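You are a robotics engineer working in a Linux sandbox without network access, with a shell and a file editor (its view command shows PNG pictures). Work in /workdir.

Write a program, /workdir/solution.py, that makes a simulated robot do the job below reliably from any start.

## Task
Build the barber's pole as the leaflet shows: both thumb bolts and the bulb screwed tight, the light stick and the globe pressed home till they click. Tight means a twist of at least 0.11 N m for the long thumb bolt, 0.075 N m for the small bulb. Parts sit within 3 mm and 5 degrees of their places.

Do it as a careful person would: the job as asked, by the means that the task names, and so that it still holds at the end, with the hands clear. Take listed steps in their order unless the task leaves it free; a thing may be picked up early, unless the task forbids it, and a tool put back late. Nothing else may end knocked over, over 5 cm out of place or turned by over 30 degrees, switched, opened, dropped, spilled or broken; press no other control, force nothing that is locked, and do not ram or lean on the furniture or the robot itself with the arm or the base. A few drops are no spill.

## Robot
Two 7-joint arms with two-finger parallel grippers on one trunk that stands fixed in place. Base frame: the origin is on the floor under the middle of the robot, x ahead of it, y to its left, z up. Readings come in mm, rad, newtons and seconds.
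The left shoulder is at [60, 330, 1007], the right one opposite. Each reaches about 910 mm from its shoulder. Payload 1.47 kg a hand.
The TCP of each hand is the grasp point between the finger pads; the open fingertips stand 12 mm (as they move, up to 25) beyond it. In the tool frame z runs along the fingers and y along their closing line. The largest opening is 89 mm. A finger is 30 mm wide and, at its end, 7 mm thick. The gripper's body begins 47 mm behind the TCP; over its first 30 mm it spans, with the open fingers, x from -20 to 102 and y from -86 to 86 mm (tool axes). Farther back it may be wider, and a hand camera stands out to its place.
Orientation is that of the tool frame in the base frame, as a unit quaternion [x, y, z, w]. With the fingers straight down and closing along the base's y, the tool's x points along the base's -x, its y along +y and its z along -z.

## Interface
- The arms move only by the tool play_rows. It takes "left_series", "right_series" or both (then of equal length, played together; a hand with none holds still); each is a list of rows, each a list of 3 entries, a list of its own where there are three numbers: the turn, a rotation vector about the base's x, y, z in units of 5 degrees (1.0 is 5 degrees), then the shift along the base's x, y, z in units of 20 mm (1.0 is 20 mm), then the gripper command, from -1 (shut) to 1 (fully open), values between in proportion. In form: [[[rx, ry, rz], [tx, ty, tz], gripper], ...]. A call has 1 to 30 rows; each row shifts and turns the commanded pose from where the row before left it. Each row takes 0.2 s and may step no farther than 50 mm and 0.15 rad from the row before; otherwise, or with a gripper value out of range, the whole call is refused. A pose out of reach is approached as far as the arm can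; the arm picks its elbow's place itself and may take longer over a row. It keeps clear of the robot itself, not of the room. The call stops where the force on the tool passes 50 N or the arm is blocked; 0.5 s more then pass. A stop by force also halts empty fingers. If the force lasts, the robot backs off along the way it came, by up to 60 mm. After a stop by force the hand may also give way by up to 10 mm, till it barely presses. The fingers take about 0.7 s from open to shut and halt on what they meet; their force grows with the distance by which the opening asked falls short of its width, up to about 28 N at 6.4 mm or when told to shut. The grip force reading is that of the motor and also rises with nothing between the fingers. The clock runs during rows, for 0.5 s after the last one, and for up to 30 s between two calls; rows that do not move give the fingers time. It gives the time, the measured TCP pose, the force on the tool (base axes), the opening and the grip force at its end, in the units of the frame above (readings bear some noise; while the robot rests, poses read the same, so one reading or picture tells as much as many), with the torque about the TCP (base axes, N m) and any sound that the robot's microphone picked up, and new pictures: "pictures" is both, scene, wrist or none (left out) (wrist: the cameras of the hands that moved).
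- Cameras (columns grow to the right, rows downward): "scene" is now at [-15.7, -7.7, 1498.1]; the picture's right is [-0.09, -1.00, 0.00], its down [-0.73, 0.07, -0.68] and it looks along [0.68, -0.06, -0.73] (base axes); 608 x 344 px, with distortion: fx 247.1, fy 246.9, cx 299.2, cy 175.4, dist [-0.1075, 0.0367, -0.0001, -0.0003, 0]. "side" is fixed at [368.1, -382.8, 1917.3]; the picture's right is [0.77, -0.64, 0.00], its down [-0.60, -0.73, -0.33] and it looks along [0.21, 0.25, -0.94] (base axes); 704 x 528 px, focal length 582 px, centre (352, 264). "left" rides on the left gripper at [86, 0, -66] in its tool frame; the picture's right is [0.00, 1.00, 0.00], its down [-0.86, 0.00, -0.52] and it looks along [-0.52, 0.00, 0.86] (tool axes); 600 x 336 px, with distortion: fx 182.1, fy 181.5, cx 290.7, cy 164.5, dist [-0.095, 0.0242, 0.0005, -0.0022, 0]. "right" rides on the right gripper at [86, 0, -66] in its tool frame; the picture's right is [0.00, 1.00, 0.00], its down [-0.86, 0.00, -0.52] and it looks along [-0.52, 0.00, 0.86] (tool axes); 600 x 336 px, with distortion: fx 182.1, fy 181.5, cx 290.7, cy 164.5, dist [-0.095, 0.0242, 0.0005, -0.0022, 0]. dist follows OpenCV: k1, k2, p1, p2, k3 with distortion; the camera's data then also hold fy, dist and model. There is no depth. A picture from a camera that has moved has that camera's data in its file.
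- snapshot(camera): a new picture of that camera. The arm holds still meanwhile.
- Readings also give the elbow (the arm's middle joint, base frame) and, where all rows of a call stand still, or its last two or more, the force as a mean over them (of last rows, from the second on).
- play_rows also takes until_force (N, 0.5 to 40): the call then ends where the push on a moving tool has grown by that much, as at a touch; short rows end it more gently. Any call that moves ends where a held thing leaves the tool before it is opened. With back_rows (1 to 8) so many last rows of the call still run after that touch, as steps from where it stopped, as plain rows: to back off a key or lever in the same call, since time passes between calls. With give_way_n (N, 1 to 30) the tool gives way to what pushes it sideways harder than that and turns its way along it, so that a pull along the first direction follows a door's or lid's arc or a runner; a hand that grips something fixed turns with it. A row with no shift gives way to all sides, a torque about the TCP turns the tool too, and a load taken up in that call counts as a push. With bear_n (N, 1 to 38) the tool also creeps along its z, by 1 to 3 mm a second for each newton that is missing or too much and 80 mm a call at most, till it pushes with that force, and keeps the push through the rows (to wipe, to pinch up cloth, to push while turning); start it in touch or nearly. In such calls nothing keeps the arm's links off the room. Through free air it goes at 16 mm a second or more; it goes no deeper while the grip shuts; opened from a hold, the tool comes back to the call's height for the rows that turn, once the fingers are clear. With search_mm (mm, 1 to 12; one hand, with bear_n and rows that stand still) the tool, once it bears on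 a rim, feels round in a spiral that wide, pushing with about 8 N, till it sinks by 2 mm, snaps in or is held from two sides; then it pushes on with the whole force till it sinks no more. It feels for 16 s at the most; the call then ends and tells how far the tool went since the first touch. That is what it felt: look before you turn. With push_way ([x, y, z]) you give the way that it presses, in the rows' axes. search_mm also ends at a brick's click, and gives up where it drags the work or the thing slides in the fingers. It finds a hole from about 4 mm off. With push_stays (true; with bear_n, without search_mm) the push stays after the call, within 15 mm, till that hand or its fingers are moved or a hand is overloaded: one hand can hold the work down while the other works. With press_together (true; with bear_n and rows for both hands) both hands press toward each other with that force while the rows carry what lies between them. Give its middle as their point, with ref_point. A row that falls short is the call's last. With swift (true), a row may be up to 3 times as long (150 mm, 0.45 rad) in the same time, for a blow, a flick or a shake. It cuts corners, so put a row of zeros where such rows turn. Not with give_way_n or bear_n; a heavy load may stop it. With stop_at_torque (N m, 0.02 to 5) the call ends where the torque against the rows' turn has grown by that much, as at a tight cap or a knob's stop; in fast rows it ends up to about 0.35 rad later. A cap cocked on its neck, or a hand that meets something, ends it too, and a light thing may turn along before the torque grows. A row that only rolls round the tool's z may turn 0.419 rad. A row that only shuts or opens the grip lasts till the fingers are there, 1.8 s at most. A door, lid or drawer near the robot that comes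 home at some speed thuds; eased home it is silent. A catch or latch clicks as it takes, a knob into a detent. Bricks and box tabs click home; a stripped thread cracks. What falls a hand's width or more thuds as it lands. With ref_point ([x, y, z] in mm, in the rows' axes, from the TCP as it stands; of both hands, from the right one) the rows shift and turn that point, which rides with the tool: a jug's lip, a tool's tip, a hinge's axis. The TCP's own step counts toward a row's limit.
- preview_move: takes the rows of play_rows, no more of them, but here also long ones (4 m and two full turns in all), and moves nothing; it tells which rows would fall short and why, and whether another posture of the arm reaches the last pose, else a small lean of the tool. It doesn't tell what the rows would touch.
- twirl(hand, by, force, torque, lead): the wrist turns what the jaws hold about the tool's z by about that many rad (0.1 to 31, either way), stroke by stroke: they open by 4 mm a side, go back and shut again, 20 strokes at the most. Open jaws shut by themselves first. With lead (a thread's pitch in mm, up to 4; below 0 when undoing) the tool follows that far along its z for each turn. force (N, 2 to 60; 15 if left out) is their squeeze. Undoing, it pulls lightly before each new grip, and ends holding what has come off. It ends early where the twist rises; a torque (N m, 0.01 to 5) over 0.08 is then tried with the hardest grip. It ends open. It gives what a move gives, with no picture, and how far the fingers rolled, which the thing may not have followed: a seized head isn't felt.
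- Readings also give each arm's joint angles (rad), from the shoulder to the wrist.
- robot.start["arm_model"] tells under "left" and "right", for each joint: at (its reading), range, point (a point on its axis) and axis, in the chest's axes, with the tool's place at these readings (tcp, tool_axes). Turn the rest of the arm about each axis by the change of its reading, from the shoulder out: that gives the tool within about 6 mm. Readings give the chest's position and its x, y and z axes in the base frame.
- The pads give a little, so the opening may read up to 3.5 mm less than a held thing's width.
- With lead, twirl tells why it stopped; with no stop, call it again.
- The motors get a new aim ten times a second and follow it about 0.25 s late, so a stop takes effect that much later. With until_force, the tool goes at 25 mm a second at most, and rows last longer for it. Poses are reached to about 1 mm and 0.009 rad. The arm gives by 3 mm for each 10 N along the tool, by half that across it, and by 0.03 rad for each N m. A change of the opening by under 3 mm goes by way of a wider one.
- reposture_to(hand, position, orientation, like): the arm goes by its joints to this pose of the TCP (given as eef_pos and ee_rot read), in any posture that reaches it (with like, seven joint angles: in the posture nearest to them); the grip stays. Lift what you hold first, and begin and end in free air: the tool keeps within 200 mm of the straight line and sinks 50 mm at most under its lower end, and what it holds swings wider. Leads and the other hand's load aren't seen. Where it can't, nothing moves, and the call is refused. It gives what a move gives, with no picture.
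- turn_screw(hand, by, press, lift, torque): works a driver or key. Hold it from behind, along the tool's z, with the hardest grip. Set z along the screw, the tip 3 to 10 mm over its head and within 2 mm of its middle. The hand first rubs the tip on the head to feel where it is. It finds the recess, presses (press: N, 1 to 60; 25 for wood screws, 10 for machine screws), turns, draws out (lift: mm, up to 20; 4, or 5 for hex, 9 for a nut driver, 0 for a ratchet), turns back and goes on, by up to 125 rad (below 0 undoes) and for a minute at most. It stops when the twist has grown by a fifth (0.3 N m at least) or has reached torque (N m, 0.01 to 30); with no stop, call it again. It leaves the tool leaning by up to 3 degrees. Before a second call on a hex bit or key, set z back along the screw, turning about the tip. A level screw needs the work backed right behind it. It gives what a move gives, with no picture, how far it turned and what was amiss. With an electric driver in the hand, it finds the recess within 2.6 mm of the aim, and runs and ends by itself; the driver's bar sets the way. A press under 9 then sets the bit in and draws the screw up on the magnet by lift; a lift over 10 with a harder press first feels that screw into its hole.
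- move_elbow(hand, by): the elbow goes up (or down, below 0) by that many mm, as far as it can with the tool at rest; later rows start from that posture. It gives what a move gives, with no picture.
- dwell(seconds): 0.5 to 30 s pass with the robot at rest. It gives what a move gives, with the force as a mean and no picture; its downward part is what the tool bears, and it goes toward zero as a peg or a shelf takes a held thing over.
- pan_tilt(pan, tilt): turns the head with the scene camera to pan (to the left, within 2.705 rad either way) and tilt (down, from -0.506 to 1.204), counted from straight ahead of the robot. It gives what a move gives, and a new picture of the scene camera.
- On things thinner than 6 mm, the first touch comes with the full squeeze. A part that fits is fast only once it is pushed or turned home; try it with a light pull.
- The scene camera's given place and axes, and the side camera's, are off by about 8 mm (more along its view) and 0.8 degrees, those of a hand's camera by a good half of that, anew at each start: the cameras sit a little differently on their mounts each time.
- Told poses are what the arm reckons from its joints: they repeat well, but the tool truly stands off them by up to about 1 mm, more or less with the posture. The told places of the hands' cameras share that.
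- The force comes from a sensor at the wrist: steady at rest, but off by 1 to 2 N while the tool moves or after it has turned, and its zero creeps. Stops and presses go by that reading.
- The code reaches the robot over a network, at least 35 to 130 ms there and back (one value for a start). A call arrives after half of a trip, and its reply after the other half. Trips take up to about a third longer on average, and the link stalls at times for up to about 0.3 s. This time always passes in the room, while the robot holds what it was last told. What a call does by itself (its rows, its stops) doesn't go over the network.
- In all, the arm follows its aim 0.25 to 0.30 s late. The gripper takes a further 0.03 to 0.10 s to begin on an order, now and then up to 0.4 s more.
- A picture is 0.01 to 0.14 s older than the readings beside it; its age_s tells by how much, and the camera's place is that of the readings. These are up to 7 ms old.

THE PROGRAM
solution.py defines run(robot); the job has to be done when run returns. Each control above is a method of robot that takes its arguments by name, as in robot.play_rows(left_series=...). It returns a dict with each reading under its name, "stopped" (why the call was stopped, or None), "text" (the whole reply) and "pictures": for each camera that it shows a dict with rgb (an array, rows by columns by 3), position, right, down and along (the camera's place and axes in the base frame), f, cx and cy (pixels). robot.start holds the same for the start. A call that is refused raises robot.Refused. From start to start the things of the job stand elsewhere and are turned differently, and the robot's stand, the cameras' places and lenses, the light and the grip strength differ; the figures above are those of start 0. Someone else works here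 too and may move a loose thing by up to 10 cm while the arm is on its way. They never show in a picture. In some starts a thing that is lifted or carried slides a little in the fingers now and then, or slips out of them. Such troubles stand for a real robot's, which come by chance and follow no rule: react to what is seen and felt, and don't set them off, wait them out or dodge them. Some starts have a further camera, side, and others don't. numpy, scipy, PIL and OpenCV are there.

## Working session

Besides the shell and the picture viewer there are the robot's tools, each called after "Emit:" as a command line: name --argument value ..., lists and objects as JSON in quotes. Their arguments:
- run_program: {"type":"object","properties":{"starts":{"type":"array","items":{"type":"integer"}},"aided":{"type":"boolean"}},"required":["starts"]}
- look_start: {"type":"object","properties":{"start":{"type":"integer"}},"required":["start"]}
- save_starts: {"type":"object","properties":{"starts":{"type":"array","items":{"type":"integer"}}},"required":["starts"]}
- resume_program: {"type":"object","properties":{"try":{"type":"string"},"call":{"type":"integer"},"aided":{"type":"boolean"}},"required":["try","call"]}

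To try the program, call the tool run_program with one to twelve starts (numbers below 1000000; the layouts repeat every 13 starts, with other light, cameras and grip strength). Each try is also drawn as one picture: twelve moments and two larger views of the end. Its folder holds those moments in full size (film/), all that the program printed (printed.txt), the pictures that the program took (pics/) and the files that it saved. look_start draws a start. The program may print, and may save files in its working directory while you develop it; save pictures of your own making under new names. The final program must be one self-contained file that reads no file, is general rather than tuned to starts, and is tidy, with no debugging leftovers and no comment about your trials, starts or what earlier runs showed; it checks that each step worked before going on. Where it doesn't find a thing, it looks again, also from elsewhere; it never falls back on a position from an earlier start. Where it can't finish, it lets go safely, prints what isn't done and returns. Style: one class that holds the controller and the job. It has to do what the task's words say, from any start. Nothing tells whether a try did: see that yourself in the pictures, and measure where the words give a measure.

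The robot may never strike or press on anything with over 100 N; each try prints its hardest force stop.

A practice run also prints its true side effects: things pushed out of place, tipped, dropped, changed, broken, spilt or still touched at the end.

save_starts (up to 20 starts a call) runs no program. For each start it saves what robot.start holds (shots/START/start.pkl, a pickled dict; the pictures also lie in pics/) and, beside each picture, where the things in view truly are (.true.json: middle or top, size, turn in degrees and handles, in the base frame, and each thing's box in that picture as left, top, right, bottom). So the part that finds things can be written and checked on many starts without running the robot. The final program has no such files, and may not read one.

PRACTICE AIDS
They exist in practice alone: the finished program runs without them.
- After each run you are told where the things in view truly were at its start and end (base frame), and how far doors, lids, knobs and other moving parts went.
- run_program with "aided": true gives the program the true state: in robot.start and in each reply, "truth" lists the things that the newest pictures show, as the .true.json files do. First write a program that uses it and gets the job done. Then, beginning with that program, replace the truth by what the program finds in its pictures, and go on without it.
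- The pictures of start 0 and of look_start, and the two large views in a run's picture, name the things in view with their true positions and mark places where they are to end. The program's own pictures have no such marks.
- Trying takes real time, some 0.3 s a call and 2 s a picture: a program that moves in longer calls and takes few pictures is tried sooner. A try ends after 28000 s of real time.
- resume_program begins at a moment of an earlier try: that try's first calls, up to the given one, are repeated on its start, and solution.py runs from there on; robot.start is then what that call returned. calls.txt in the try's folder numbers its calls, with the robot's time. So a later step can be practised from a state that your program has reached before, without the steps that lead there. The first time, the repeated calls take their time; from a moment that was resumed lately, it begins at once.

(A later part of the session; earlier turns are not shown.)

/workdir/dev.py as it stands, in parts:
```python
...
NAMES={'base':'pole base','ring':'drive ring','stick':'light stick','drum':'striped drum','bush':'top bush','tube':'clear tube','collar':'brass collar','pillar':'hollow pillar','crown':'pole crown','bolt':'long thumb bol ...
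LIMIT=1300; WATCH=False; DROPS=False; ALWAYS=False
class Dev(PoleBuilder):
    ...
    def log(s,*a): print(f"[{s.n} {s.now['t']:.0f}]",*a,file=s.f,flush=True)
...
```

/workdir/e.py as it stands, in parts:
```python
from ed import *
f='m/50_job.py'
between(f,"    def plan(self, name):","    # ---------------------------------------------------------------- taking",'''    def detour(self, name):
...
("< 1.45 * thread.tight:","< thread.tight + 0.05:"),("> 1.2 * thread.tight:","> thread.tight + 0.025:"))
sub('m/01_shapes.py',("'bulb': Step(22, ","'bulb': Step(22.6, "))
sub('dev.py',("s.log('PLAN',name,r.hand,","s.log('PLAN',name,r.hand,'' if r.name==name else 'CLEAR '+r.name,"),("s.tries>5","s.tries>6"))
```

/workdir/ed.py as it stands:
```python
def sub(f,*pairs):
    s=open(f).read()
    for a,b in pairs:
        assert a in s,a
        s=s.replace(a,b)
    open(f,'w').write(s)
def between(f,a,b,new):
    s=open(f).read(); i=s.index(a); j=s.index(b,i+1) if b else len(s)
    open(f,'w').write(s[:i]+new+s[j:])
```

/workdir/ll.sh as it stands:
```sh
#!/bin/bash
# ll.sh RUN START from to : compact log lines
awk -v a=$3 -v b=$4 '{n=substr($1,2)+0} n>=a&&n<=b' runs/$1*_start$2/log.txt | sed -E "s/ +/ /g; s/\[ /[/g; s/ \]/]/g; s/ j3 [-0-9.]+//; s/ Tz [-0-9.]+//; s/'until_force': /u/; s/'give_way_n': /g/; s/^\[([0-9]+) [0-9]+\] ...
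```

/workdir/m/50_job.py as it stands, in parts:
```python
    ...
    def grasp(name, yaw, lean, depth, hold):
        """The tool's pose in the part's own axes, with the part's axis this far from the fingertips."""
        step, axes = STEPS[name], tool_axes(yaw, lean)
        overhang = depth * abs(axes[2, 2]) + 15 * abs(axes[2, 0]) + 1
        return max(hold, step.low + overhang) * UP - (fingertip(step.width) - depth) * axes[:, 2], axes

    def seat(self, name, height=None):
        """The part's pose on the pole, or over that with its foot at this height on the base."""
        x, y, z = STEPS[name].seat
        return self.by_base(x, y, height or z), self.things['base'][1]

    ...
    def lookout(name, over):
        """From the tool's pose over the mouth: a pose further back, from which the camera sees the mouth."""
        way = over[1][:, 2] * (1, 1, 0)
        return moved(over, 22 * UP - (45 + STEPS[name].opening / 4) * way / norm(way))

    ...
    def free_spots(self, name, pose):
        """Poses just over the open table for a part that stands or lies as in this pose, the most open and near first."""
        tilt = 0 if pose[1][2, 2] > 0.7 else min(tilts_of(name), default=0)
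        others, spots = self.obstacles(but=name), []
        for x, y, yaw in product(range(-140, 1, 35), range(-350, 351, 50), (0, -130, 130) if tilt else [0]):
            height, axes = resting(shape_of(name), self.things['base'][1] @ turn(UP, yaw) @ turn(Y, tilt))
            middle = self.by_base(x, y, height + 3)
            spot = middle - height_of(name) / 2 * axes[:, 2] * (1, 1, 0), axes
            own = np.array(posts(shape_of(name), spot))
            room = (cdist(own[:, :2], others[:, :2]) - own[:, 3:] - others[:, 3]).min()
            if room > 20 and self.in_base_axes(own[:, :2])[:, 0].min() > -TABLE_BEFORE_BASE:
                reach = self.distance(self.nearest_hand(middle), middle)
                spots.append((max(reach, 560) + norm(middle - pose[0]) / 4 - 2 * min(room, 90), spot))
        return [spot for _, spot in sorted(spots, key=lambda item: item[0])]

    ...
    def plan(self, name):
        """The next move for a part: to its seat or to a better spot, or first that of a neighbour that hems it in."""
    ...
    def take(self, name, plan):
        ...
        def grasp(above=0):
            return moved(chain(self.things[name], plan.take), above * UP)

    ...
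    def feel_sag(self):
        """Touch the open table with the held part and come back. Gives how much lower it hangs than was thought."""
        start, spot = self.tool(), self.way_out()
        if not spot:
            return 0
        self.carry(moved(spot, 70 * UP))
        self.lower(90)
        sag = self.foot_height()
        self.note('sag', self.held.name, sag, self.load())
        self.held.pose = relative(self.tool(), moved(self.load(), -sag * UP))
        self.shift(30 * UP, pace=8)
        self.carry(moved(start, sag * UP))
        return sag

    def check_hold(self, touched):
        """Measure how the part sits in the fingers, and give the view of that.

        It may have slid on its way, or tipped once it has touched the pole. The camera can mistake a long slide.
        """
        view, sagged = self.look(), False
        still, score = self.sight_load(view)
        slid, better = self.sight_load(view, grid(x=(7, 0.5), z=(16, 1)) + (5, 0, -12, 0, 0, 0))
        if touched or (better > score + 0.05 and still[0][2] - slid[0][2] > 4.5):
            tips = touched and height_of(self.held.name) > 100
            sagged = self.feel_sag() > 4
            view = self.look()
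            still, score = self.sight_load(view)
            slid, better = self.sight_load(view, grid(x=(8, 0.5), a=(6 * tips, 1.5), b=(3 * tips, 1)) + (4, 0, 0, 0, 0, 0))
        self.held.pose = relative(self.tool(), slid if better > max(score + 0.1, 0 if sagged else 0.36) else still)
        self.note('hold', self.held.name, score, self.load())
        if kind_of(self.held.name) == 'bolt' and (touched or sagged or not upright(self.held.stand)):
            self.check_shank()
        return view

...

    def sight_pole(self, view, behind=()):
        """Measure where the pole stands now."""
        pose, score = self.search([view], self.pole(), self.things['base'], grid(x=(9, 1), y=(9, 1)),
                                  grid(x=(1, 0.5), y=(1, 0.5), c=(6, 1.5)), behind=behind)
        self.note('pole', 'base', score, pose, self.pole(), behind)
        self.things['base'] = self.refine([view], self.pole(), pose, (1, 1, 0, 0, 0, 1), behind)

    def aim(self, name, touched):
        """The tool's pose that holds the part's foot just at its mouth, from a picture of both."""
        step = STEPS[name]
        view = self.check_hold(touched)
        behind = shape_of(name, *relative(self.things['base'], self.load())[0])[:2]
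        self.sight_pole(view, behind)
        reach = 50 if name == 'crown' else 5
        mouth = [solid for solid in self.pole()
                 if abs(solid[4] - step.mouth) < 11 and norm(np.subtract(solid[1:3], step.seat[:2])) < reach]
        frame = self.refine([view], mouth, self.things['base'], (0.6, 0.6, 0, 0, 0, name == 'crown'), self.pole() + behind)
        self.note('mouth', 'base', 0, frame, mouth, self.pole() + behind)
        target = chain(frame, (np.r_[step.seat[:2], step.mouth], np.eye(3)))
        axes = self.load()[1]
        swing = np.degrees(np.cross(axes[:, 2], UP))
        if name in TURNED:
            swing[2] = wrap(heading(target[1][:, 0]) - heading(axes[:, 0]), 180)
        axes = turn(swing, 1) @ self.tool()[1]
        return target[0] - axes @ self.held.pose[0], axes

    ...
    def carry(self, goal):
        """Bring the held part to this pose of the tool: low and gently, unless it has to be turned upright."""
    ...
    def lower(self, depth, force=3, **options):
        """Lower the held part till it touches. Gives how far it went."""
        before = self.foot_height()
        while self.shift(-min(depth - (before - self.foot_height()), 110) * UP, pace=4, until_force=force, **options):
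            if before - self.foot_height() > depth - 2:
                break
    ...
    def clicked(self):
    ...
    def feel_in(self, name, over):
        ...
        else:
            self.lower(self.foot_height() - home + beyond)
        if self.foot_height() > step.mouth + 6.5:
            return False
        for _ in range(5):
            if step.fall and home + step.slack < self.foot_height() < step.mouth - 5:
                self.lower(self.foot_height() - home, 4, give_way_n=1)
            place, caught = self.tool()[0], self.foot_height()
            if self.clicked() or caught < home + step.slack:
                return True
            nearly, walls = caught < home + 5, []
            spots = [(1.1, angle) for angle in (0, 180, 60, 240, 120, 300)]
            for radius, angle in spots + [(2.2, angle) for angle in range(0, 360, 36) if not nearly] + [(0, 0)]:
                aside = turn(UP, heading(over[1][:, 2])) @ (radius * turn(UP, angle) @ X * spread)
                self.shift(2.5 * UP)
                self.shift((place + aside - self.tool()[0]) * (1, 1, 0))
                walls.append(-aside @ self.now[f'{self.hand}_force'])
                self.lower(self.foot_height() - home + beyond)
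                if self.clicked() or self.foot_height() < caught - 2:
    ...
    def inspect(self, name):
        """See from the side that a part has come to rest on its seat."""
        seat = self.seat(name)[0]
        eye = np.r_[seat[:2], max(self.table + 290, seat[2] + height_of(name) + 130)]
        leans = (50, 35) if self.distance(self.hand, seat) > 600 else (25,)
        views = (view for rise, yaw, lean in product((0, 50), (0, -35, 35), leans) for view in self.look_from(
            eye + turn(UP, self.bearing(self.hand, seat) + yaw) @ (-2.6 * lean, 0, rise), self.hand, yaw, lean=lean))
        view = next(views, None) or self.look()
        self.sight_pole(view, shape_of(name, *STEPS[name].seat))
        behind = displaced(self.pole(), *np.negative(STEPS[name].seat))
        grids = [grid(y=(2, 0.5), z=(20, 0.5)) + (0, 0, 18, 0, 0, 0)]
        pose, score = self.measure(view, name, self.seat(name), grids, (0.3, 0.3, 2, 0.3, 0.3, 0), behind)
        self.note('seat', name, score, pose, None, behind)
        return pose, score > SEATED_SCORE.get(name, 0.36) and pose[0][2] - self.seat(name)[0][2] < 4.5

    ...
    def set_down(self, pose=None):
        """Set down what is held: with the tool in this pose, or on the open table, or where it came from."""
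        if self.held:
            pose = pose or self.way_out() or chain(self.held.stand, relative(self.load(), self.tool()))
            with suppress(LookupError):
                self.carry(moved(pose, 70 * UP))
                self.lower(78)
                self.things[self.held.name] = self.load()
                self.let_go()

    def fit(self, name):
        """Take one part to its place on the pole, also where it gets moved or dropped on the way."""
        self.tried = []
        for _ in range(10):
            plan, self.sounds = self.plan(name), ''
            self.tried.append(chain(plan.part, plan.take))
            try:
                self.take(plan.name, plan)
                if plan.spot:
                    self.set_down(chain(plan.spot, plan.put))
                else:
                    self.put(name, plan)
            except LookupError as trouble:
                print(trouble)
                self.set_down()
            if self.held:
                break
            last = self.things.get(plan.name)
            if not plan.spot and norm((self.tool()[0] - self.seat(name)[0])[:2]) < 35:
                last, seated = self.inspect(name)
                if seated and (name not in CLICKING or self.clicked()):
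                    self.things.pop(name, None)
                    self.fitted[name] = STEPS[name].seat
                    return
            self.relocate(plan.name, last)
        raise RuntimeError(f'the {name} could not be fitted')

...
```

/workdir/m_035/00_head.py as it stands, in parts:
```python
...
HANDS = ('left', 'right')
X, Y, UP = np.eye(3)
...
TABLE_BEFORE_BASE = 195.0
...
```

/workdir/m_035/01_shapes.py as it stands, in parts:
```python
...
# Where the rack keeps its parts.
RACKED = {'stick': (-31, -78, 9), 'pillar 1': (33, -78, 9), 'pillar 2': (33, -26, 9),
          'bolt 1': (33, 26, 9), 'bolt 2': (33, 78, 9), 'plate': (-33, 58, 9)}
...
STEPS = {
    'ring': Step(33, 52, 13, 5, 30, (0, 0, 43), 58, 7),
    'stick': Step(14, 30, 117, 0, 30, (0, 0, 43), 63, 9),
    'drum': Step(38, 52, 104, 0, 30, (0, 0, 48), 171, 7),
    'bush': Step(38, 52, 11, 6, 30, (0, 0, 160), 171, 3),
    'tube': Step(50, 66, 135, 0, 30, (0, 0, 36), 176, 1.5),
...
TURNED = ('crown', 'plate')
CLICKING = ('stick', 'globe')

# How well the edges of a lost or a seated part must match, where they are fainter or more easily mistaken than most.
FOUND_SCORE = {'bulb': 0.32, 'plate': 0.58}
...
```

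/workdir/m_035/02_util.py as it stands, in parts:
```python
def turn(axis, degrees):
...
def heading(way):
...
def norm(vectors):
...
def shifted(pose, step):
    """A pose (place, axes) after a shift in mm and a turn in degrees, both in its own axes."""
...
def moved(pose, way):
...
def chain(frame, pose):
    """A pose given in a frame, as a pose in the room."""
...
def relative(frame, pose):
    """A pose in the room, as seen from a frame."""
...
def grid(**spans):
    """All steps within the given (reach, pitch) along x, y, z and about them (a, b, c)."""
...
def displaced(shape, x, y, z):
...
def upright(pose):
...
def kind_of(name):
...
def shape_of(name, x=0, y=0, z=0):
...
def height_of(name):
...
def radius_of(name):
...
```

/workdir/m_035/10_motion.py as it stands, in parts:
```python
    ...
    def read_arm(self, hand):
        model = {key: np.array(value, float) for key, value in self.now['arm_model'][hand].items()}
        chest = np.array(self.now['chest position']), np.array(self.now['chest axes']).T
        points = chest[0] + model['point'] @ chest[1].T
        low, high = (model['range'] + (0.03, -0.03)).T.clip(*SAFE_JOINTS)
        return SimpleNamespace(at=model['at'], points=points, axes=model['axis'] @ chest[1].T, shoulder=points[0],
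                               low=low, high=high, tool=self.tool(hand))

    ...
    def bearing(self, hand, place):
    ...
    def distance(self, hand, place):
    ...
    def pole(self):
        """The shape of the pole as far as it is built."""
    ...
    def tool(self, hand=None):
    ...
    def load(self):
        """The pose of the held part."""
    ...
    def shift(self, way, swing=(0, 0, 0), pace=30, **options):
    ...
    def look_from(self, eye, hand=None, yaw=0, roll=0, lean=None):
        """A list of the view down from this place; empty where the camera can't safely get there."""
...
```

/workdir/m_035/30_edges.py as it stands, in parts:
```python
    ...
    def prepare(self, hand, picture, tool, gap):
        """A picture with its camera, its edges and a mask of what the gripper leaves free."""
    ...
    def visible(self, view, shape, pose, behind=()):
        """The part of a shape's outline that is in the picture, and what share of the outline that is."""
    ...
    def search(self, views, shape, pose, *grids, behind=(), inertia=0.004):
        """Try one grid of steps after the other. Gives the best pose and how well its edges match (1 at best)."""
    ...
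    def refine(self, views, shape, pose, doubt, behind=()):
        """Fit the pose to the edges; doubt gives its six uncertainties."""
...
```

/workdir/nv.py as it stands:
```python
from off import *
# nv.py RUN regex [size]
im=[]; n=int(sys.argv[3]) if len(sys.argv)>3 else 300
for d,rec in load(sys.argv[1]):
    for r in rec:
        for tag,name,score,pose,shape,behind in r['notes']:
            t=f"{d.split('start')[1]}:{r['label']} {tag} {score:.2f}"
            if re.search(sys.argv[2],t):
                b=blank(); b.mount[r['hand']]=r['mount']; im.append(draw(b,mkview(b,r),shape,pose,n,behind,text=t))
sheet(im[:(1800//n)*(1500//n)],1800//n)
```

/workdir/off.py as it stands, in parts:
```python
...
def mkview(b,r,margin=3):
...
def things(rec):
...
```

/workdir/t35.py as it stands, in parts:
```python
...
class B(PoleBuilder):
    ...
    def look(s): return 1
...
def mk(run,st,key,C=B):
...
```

View /workdir/v/b.png

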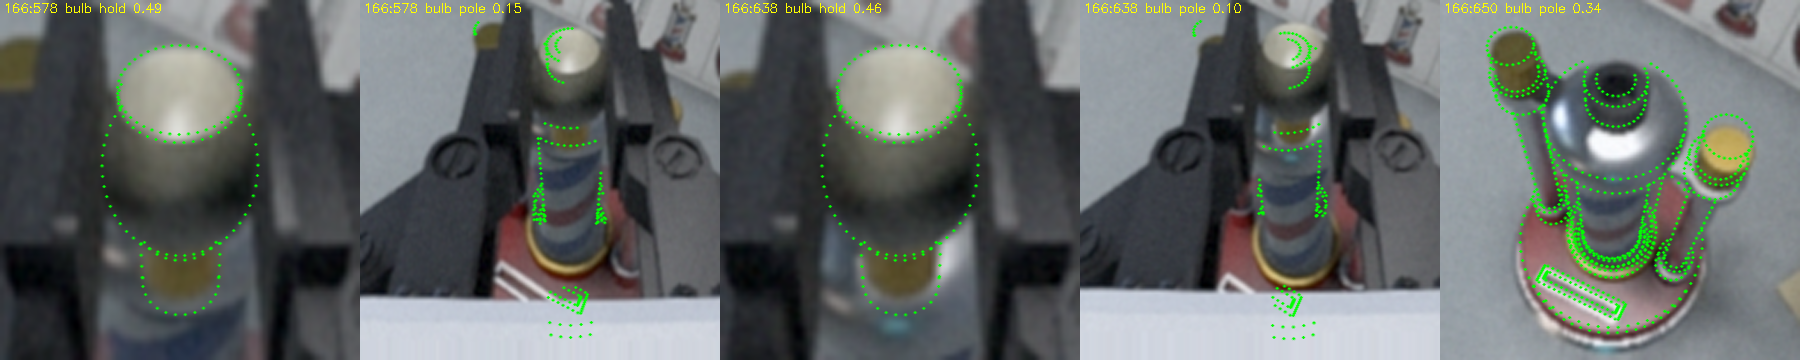

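```bash
cd /workdir && python nv.py 036_start167 'tube (sight|hold)' 300;  bash ll.sh 036 167 218 240 130;  bash ll.sh 036 167 241 332 130 | grep -E 'u3|u4' | awk 'NR%3==0'
```

```text
218 l {u4} [678 451.9 908.7] F [0.2 0.2 -0.2] gap 66.0 0.0 
219 l {u4} [677.8 452.3 880.7] F [-0.1 -0.2 -0.1] gap 66.0 0.1 
220 sight tube 0.43 [678.4 455.3 740] tilt [0 0] yaw 0.1 
221 l [677.9 452.6 880.8] F [0 0.1 -0.1] gap 49.9 22.8 
222 hold tube 0.00 [679.6 453.8 740] tilt [-0.1 0.1] yaw 0.1 
223 l [653.7 149.2 927] F [1.2 0.3 -0.6] gap 49.3 21.5 foot [-42 139.4 46.6] 
224 l [645.4 40.5 1078.1] F [1.3 -0.1 -0.5] gap 49.3 21.6 foot [-51.6 30 197.7] 
225 l {u10} [643.5 42 1077.4] F [0.1 0 -0.4] gap 49.3 21.6 foot [-53.6 30 197] 
226 hold tube 0.08 [645.4 40.3 936.6] tilt [-0.1 0.4] yaw -69.8 
226 pole base 0.54 [699.5 10.4 739.6] tilt [0 0] yaw 0.5 
226 mouth base 0.00 [699.2 10.2 739.6] tilt [0 0] yaw 0.3 
227 l {u5} [697.3 10.8 1076.8] F [-0.1 -0.2 -0.6] gap 49.3 21.3 foot [0.5 0 196.4] 
228 l {u3} [697.7 11.1 1069.4] F [-0.1 0.3 -0.5] gap 49.3 21.4 foot [0.6 0.5 189] 
229 l {u3} [697.6 11.7 1066] F [-0.6 0.8 0.3] gap 49.3 21.4 foot [0.6 1.3 185.6] 
230 l {u3} [697.5 10.6 1059.9] F [-0.7 0.7 -0.6] gap 49.3 21.1 foot [0.2 0 179.5] 
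231 l {u3} [697.4 11.1 989] F [-0.1 -0.2 -0.8] gap 49.3 21.3 foot [0.5 0.1 108.6] STOP
232 l [698 10.7 992.5] F [-0.1 -0.3 -0.9] gap 49.3 21.8 foot [1.2 -0.1 112.1] 
233 l [698 10.8 992.6] F [0.3 -0.3 -0.9] gap 49.3 20.8 foot [1.2 0 112.2] 
234 l {u3} [697.9 11 987.2] F [-0.3 0.5 0.2] gap 49.3 20.9 foot [1.1 0.2 106.8] STOP
235 l [697.8 9.8 990.2] F [0.1 0.1 -0.7] gap 49.3 21.1 foot [1 -1 109.8] 
236 l [696.7 11.9 990.2] F [0.1 0 -0.3] gap 49.3 20.9 foot [-0.1 1.1 109.8] 
237 l {u3} [697 12.1 985.5] F [-0.4 0 -0.5] gap 48.8 20.5 foot [0.2 1.3 105.1] STOP
238 l [696.9 11.9 989.1] F [0 0 -0.8] gap 48.8 19.7 foot [0.1 1.1 108.7] 
239 l [698.3 11.9 988.6] F [0 0 -0.7] gap 48.4 19.5 foot [1.4 0.9 108.2] 
240 l {u3} [698.1 12.2 985.6] F [0.3 0.2 -0.2] gap 48.4 19.2 foot [1.3 1.4 105.2] STOP
249 l {u3} [696.5 11.5 983.1] F [-0.4 0.3 -0.4] gap 48.4 19.2 foot [-0.3 0.7 102.7] STOP
258 l {u3} [697.5 12.2 981.8] F [-0.4 0.2 -0.4] gap 48.4 19.1 foot [0.7 1.4 101.4] STOP
267 l {u3} [695.4 10.9 980.4] F [-0.3 0.3 0.3] gap 48.4 19.0 foot [-1.4 0.1 100] STOP
276 l {u3} [695.9 11.2 979.9] F [-0.2 0.4 -0.2] gap 48.4 18.5 foot [-0.9 0.4 99.5] STOP
285 l {u3} [697.6 11.5 980.2] F [-0.6 0.2 -0.4] gap 48.4 19.0 foot [0.5 0.8 99.8] STOP
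294 l {u3} [697.8 12.1 979.4] F [-0.2 0.5 -0.1] gap 48.4 18.5 foot [0.9 1.1 99] STOP
303 l {u3} [694.5 13.1 977.9] F [-0.1 0.3 0.1] gap 48.4 18.8 foot [-2.3 2.3 97.5] STOP
312 l {u3} [697.9 11.7 978.9] F [-0.2 0.5 -0.2] gap 48.4 19.0 foot [1.1 0.9 98.5] STOP
321 l {u3} [696.4 15.2 977.3] F [-0.2 0.5 0.1] gap 48.4 18.7 foot [-0.4 4.4 96.9] STOP
```

View /workdir/v/a.png

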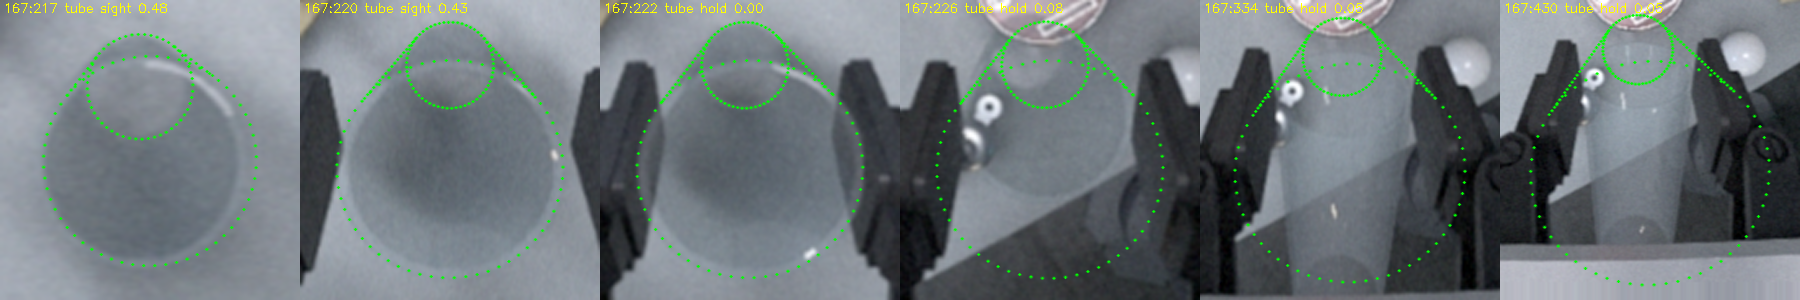

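```bash
cd /workdir && cat > hs.py <<'E'
import glob,re,collections,numpy as np
H=collections.defaultdict(list); P=collections.defaultdict(list); S=[]; L=[]
for f in sorted(glob.glob('runs/03[0-9]*/log.txt')+glob.glob('runs/02[6-9]*/log.txt')+glob.glob('runs/04*/log.txt')):
    tag=f[5:8]+':'+f.split('start')[1].split('/')[0]; cur=None; prev=None; pl=''
    for l in open(f):
        if m:=re.search(r'PLAN (\w+).* lean (\d+)',l): cur=m[1]; lean=int(m[2])
        elif m:=re.search(r'\] hold (\w+)[ \d]* +(-?\d\.\d\d) ',l):
            if float(m[2])!=0: H[m[1]].append((float(m[2]),tag))
        elif m:=re.search(r'\] sag (\w+)( \d)? +(-?\d+\.\d\d) ',l): S.append(f'{tag} {m[1]} {float(m[3]):.0f}')
        elif m:=re.search(r'\] pole base +(-?\d\.\d\d) \[ *([-\d.]+) +([-\d.]+)',l):
            p=np.array([float(m[2]),float(m[3])]); d=0 if prev is None else np.linalg.norm(p-prev); prev=p
            k=cur+(' aim' if ' hold ' in pl or ' tilt b' in pl else ' insp'); P[k].append(float(m[1]))
            if float(m[1])<.25 or d>5.5 or (lean>65 and 'aim' in k): L.append(f'{tag} {k} l{lean} s{m[1]} d{d:.0f}')
        if '   . ' not in l: pl=l
for k,v in H.items(): print(k,len(v),np.percentile([a for a,_ in v],[10,25,50]).round(2),sorted(v)[:3])
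print({k:tuple(np.percentile(v,[0,5,50]).round(2).tolist()) for k,v in P.items()})
print('; '.join(S)); print('; '.join(L))
E
python hs.py
```

```text
ring 81 [0.49 0.51 0.53] [(0.21, '030:111'), (0.31, '031:118'), (0.33, '031:121')]
stick 94 [0.27 0.46 0.5 ] [(0.19, '027:69'), (0.19, '027:82'), (0.19, '035:160')]
drum 77 [0.57 0.6  0.62] [(0.42, '029:103'), (0.44, '035:161'), (0.54, '036:169')]
bush 73 [0.53 0.56 0.58] [(0.46, '033:147'), (0.48, '035:160'), (0.5, '026:69')]
tube 79 [0.34 0.44 0.5 ] [(0.05, '036:167'), (0.05, '036:167'), (0.08, '030:113')]
collar 72 [0.75 0.79 0.81] [(0.64, '035:160'), (0.7, '030:111'), (0.71, '026:69')]
pillar 169 [0.34 0.37 0.45] [(0.04, '032:128'), (0.18, '032:128'), (0.18, '032:128')]
crown 70 [0.45 0.49 0.51] [(0.29, '032:130'), (0.32, '032:130'), (0.37, '027:69')]
bolt 137 [0.48 0.51 0.56] [(0.03, '028:66'), (0.24, '029:104'), (0.35, '031:116')]
bulb 79 [0.47 0.49 0.53] [(0.25, '030:110'), (0.42, '035:158'), (0.43, '029:106')]
globe 65 [0.55 0.63 0.69] [(0.33, '030:110'), (0.33, '034:150'), (0.39, '035:161')]
plate 76 [0.36 0.51 0.57] [(0.22, '029:106'), (0.26, '027:57'), (0.28, '027:57')]
{'ring aim': (0.44, 0.66, 0.68), 'ring insp': (0.55, 0.58, 0.6), 'stick aim': (0.35, 0.52, 0.6), 'stick insp': (0.11, 0.57, 0.6), 'drum aim': (0.08, 0.41, 0.52), 'drum insp': (0.31, 0.5, 0.58), 'bush aim': (0.48, 0.51, 0.55), 'bush insp': (0.54, 0.54, 0.56), 'tube aim': (0.43, 0.51, 0.53), 'tube insp': (0.52, 0.52, 0.55), 'collar aim': (0.45, 0.47, 0.49), 'collar insp': (0.49, 0.5, 0.52), 'pillar aim': (0.38, 0.48, 0.54), 'pillar insp': (0.41, 0.48, 0.51), 'crown aim': (0.28, 0.39, 0.52), 'crown insp': (0.39, 0.43, 0.47), 'bolt aim': (0.16, 0.34, 0.43), 'bolt insp': (0.32, 0.4, 0.44), 'bulb aim': (0.1, 0.16, 0.49), 'bulb insp': (0.34, 0.41, 0.45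), 'globe aim': (-0.04, 0.14, 0.51), 'globe insp': (0.38, 0.39, 0.41), 'plate aim': (0.29, 0.34, 0.48), 'plate insp': (0.37, 0.39, 0.42)}
033:141 bolt -0; 033:144 bolt 22; 033:145 tube 0; 033:147 pillar 0; 034:150 globe 1; 034:151 bolt 22; 034:152 plate -0; 034:152 plate 0; 035:156 bolt 23; 035:160 stick -1; 035:160 stick 0; 035:160 stick -0; 036:166 tube 6; 036:167 tube -17; 036:167 tube -16; 036:169 pillar 1
027:53 drum aim l45 s0.13 d1; 028:61 stick aim l85 s0.38 d2; 028:62 drum aim l90 s0.21 d4; 028:63 drum aim l85 s0.08 d0; 028:66 stick aim l85 s0.35 d2; 028:66 pillar aim l85 s0.47 d1; 028:66 pillar aim l85 s0.48 d1; 028:66 pillar aim l85 s0.51 d0; 028:66 bolt aim l80 s0.39 d0; 028:66 bolt aim l85 s0.19 d5; 030:109 bolt aim l80 s0.33 d2; 030:109 plate aim l90 s0.29 d1; 030:110 bulb aim l90 s0.30 d1; 030:110 globe aim l90 s0.14 d0; 030:110 globe aim l90 s0.14 d9; 030:110 globe aim l90 s0.16 d2; 030:110 globe aim l90 s-0.04 d4; 030:110 globe aim l90 s0.09 d2; 030:110 globe aim l90 s0.06 d7; 030:111 stick aim l90 s0.36 d3; 030:111 stick aim l90 s0.40 d1; 030:111 bolt aim l70 s0.33 d2; 030:111 bolt aim l80 s0.33 d0; 030:111 bulb aim l90 s0.30 d1; 030:111 globe aim l85 s0.46 d3; 030:111 globe aim l85 s0.51 d0; 030:112 bulb aim l90 s0.15 d2; 030:114 bolt aim l70 s0.20 d9; 030:114 bolt insp l70 s0.36 d9; 030:114 bulb aim l30 s0.16 d2; 030:115 bulb aim l85 s0.35 d1; 031:116 plate aim l90 s0.34 d1; 031:116 plate aim l90 s0.34 d2; 031:116 plate aim l90 s0.33 d0; 031:117 bolt aim l75 s0.34 d0; 031:117 bulb aim l85 s0.35 d1; 031:118 pillar aim l75 s0.48 d1; 031:118 pillar aim l75 s0.45 d1; 031:118 pillar aim l75 s0.48 d1; 031:118 bulb aim l85 s0.37 d2; 031:118 globe aim l80 s0.50 d1; 031:119 bulb aim l90 s0.15 d0; 031:121 ring aim l90 s0.44 d0; 031:121 ring aim l90 s0.44 d3; 032:129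 bolt aim l85 s0.16 d2; 032:133 bolt aim l75 s0.34 d2; 032:134 stick insp l85 s0.11 d7; 032:134 stick insp l30 s0.55 d10; 032:135 plate aim l90 s0.33 d1; 033:140 bulb aim l80 s0.47 d1; 033:142 bulb aim l70 s0.50 d1; 034:148 globe aim l45 s0.57 d7; 035:156 drum aim l75 s0.38 d2; 035:161 pillar aim l90 s0.38 d2; 036:166 bulb aim l90 s0.15 d10; 036:166 bulb aim l90 s0.10 d9; 036:166 bulb insp l90 s0.34 d13; 036:168 plate aim l90 s0.35 d0
```

```bash
cd /workdir && grep -v '^\[[0-9]* [0-9]*\]    \.' runs/030_start113/log.txt | grep tube | cut -c1-130 | tail -12; cat > t36.py <<'E'
from t35 import *
import collections
# foot heights at the last lowering before a successful seat
D=collections.defaultdict(list)
for f in sorted(glob.glob('runs/03[0-9]*/log.txt')):
    z=None
    for l in open(f):
        if m:=re.search(r'foot \[ *\S+ +\S+ +([-\d.]+)',l): z=float(m[1])
        if m:=re.search(r'RESULT ok (\w+( \d(?= ))?)',l): D[kind_of(m[1])].append(z-STEPS[m[1]].seat[2]-STEPS[m[1]].fall)
print({k:(round(min(v),1),round(sorted(v)[1],1),round(max(v),1)) for k,v in D.items()})
rec=pickle.load(open('runs/036_start164/rec.pkl','rb')); r=[r for r in rec if r['hand']=='right'][-1]
for name in ('ring','stick','drum','bush','collar','pillar 2','bolt 1','bolt 2','bulb','globe','plate'):
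    b=mk('036',164,name); step=STEPS[name]; out=[]
    cam=relative(r['pose'],(np.array(r['pic']['position']),np.array([r['pic'][k] for k in('right','down','along')]).T))
    for lean in (60,70,80,90):
        t=f'L{lean}:'
        for side in (0,60,90):
            g=b.grasp(name,0 if name=='plate' else 30,lean,10,step.hold); over=chain(b.seat(name,step.mouth),g); tool=moved(b.lookout(name,over),side*over[1][:,1])
            c=chain(tool,cam); pic=dict(r['pic'],position=c[0],right=c[1][:,0],down=c[1][:,1],along=c[1][:,2]); v=b.prepare('right',pic,tool,step.width)
            x,y,z=relative(b.things['base'],moved(b.seat(name,step.mouth),tool[0]-over[0]))[0]
            beh=[('rod',x,y,z,z+height_of(name),radius_of(name),0)] if name in('bulb','globe') else shape_of(name,x,y,z)
            mouth=[s for s in b.pole() if abs(s[4]-step.mouth)<11 and norm(np.subtract(s[1:3],step.seat[:2]))<5]
            t+=f" {100*b.visible(v,b.pole(),b.things['base'],beh)[2]:3.0f}/{len(b.visible(v,mouth,b.things['base'],b.pole()+beh)[0]):<3}"
        out.append(t)
    print(f'{name:9}',*out)
E
python t36.py
```

```text
[361 580] hold tube  0.09 [646.3  41.5 937.5] tilt [ 0. -0.] yaw -20.5 T[ -8.3   6.5 -13.5] y-42 t1
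[415 634] walls tube  -0.10 [700.3   9.6 929.6] tilt [-0.1  0.1] yaw -20.5 T[ -8.3   6.4 -13.6] y-42 t1
[418 638] hold tube  0.08 [646.6  41.8 938.5] tilt [0.3 0.1] yaw -20.6 T[ -8.6   6.2 -14.5] y-42 t1
[472 693] walls tube  0.10 [700.6   9.4 929.6] tilt [-0.1 -0.3] yaw -20.5 T[ -8.6   5.6 -13.6] y-42 t1
[496 733] examine tube  0.54 [550.8 165.4 740. ] tilt [0. 0.] yaw 1.0 T[ 0.2 -0.4  0. ] y-34 t0
[496 733] PLAN tube left lean 30 take -19 put -30 1.4s None cant 0 w50
[501 748] sight tube  0.58 [551.2 165.  740. ] tilt [0. 0.] yaw 1.0 T[-0.2  0.   0. ] y-34 t0
[504 752] sight tube  0.59 [551.3 165.4 740. ] tilt [0. 0.] yaw 1.0 T[-0.3 -0.4  0. ] y-34 t0
[506 754] hold tube  0.00 [551.4 165.5 740. ] tilt [-0.  -0.1] yaw 1.0 T[-0.4 -0.5 -0. ] y-34 t0
[509 761] hold tube  0.55 [646.4  42.3 938.4] tilt [-0.1 -0.2] yaw -9.9 T[-0.4 -0.3 -0.4] y-45 t0
[522 785] seat tube dz -1.0 0.44 [701.4   8.1 774.8] tilt [-0.8  0.7] yaw -0.2 T[-1.4  1.9  1.2] y-45 t0
[522 785] RESULT ok tube 2
{'ring': (-1.1, -0.9, 1.9), 'stick': (-1.9, -0.7, 1.7), 'drum': (-1.1, -1.0, 1.9), 'bush': (-2.0, -1.3, 1.7), 'tube': (-1.1, -1.0, 6.5), 'collar': (-1.2, -0.9, 0.8), 'pillar': (-2.2, -1.9, 2.5), 'crown': (-1.2, -1.1, 1.7), 'bolt': (-1.3, -0.9, 1.2), 'bulb': (-4.3, -3.0, 3.5), 'globe': (-4.4, -1.7, 2.1), 'plate': (-1.3, -0.9, 4.4)}
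ring      L60:  72/86   85/82   91/82  L70:  62/87   72/84   84/80  L80:  47/67   63/73   77/79  L90:  18/27   52/62   69/82 
stick     L60:  24/25   55/77   76/97  L70:   9/0    32/43   56/97  L80:  10/0    13/0    22/37  L90:  12/0     2/0     9/0  
drum      L60:  79/0    12/0    23/48  L70:  77/0     7/0    16/35  L80:  69/0    16/0     6/1   L90:  34/0     3/0     1/0  
bush      L60:  72/211  56/194  56/203 L70:  70/180  44/163  41/193 L80:  73/150  36/126  37/175 L90:  64/98   27/83   31/162
collar    L60: 100/199  70/204  58/205 L70: 100/175  60/168  52/189 L80:  99/157  46/131  39/167 L90:  77/132  30/70   31/132
pillar 2  L60:  67/12   93/36  100/53  L70:  57/0    84/15   95/51  L80:  44/0    61/0    78/3   L90:  34/8    46/0    54/0  
bolt 1    L60:  35/0    39/5    29/52  L70:  42/37   38/0    21/20  L80:  28/48   23/0    13/0   L90:  14/34   17/0    10/0  
bolt 2    L60:  26/0    50/6    73/54  L70:  36/30   27/0    39/20  L80:  33/47   19/0    23/0   L90:  11/35    4/0     9/0  
bulb      L60:  48/80   43/78   61/76  L70:  43/63   37/78   41/75  L80:  35/13   31/75   31/77  L90:  14/0    23/61   25/77 
globe     L60: 100/0    68/53   55/59  L70: 100/0    44/16   38/57  L80:  82/0    28/0    33/47  L90:  23/0     4/0    16/29 
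plate     L60:  54/136  55/136  57/131 L70:  63/136  63/126  64/130 L80:  79/136  78/85   81/118 L90:  92/82   88/56   91/94 
```

```bash
cd /workdir && python - <<'E'
from ed import *
f='m/50_job.py'
between(f,'    def sight_pole(','    def aim(','''    def sight_pole(self, view, behind=()):
        """Measure where the pole stands now, near its last place or else farther off; not if too much of it is hidden."""
        near, fine = grid(x=(9, 1), y=(9, 1)), grid(x=(1, 0.5), y=(1, 0.5), c=(6, 1.5))
        far = grid(x=(100, 2), y=(100, 2)), grid(x=(1, 1), y=(1, 1), c=(90, 3))
        for grids, least in (([near], 0.27), (far, 0.38)):
            pose, score = self.search([view], self.pole(), self.things['base'], *grids, fine, behind=behind, inertia=0.0005)
            self.note('pole', 'base', score, pose, self.pole(), behind)
            if score > least:
                self.things['base'] = self.refine([view], self.pole(), pose, (1, 1, 0, 0, 0, 1), behind)
                return

    def view_pole(self, name, hand):
        """Look at a part's seat from the side with an empty hand, and measure where the pole stands. Gives the view."""
        seat = self.seat(name)[0]
        eye = np.r_[seat[:2], max(self.table + 290, seat[2] + height_of(name) + 130)]
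        leans = (50, 35) if self.distance(hand, seat) > 600 else (25,)
        views = (view for rise, yaw, lean in product((0, 50), (0, -35, 35), leans) for view in self.look_from(
            eye + turn(UP, self.bearing(hand, seat) + yaw) @ (-2.6 * lean, 0, rise), hand, yaw, lean=lean))
        view = next(views, None) or self.look()
        self.sight_pole(view, shape_of(name, *STEPS[name].seat))
        return view

''')
between(f,'        seat = self.seat(name)[0]\n        eye = np.r_[seat[:2], max(self.table + 290, seat[2] + height_of(name) + 130)]\n        leans = (50, 35) if self.distance(self.hand','        behind = displaced(self.pole()','        view = self.view_pole(name, self.hand)\n')
sub(f,("""            try:
                self.take(plan.name, plan)
""","""            if not plan.spot and not upright(plan.part):
                # Held from the side, the part may hide the pole later.
                self.view_pole(name, plan.hand)
            try:
                self.take(plan.name, plan)
"""),
("""            if self.clicked() or caught < home + step.slack:
                return True
""","""            if self.clicked() or caught < home + step.slack:
                return bool(self.clicked() or step.fall or self.now['stopped'])
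"""),
("if touched or (better > score + 0.05","if touched or score < 0.2 or (better > score + 0.05"),
("""        self.shift(30 * UP, pace=8)
        self.carry(moved(start, sag * UP))
""","""        self.shift(30 * UP, pace=8)
        if sag < -10 or (sag > 10 and self.held.name in STEADY):
            raise LookupError(f'the {self.held.name} hangs badly in the fingers')
        self.carry(moved(start, sag * UP))
"""),
("self.lower(78)","self.lower(max(78, self.tool()[0][2] - self.table - 35))"),
("""                spots.append((max(reach, 560) + norm(middle - pose[0]) / 4 - 2 * min(room, 90), spot))
""","""                overhang = 0 if tilt else max(0, height_of(name) - TABLE_BEFORE_BASE - x)
                spots.append((max(reach, 560) + norm(middle - pose[0]) / 4 + 1.5 * overhang - 2 * min(room, 90), spot))
"""))
sub('m/01_shapes.py',("CLICKING = ('stick', 'globe')\n","CLICKING = ('stick', 'globe')\nSTEADY = ('drum', 'tube', 'crown', 'globe')\n"))
E
cat > t37.py <<'E'
from t35 import *
# sight_pole: on recorded views, with and without a shifted prior
rng=np.random.default_rng(0)
class C(PoleBuilder):
    def pole(s): return s.shape
    def note(s,t,n,score,*a): s.sc.append(round(float(score),2))
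for pat,far in (('036_start164',1),('036_start166',0),('030_start110',0),('030_start114',0),('028_start6[236]',0),('031_start119',0)):
  for d,rec in load(pat):
    out=[]
    for r in rec:
        for tag,name,score,pose,shape,behind in r['notes']:
            if tag=='pole' and (far or score<.3):
                b=C.__new__(C); b.mount={h:r['mount'] for h in HANDS}; b.shape=shape; b.sc=[]; v=mkview(b,r)
                st=far*np.r_[rng.uniform(-60,60,2),0,0,0,rng.uniform(-25,25)]
                b.things={'base':shifted(pose,st)}; t=time.time(); b.sight_pole(v,behind)
                e=relative(pose,b.things['base']); out.append(f"{r['label'].split()[1]}{b.sc} {norm(e[0]):.0f}/{heading(e[1][:,0]):.0f}")
    print(d,'; '.join(out),f'{time.time()-t:.1f}s')
E
python t37.py
```

```text
runs/036_start164 ring[0.03, 0.68] 0/-0; ring[0.01, 0.62] 0/-0; stick[0.13, 0.61] 0/0; stick[0.05, 0.61] 0/-0; drum[0.07, 0.54] 0/-1; drum[0.08, 0.57] 0/-0; bush[0.12, 0.55] 0/0; bush[0.13, 0.55] 1/-0; tube[0.14, 0.54] 0/0; tube[0.06, 0.55] 0/-0; collar[0.1, 0.51] 0/-0; collar[0.13, 0.5] 0/0; pillar[0.14, 0.54] 0/-0; pillar[0.27, 0.51] 0/0; pillar[0.15, 0.58] 0/-0; pillar[0.07, 0.49] 0/0; crown[0.14, 0.31] 64/14; crown[0.1, 0.47] 0/0; bolt[0.05, 0.45] 0/-0; bolt[0.03, 0.45] 0/-0; bolt[0.09, 0.43] 0/0; bolt[0.06, 0.45] 0/0; screw[0.06, 0.12] 64/-7; screw[0.06, 0.16] 50/21; bulb[0.09, 0.51] 0/-0; bulb[0.18, 0.33] 17/25; screw[0.05, 0.48] 0/1; globe[0.3] 0/6; globe[0.05, 0.33] 30/11; plate[0.09, 0.48] 0/0; plate[0.11, 0.43] 0/-0 3.6s
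runs/036_start166 bulb[0.19, 0.16] 0/-0; bulb[0.07, 0.16] 0/-0 0.9s
runs/030_start110 globe[0.04, 0.05] 0/0; globe[0.15, -0.01] 0/0; globe[0.08, 0.0] 0/0; globe[0.12, 0.09] 0/0; globe[0.07, 0.03] 0/0; globe[0.11, -0.05] 0/0 0.4s
runs/030_start114 bolt[0.29] 8/1; bulb[0.16, 0.17] 0/-0 3.0s
runs/028_start62 drum[0.18, -0.03] 0/-0 0.3s
runs/028_start63 drum[0.08, 0.09] 0/-0 0.5s
runs/028_start66 bolt[0.22, 0.22] 0/0 0.2s
runs/031_start119 bulb[0.15, 0.13] 0/-0 0.8s
```

```bash
cd /workdir && python - <<'E'
from ed import *
sub('m/50_job.py',("for grids, least in (([near], 0.27), (far, 0.38)):","for grids, inertia, least in (([near], 0.004, 0.27), (far, 0.0005, 0.38)):"),("behind=behind, inertia=0.0005)","behind=behind, inertia=inertia)"))
E
cat m/*.py dev.py | sed "s/DROPS=False/DROPS={'bulb':.9,'globe':.6,'ring':.25,'drum':.25,'tube':.35,'stick':.2,'plate':.2}/; s/LIMIT=1300/LIMIT=2000/" > solution.py && python -c "import solution"
```

```text
(no output)
```

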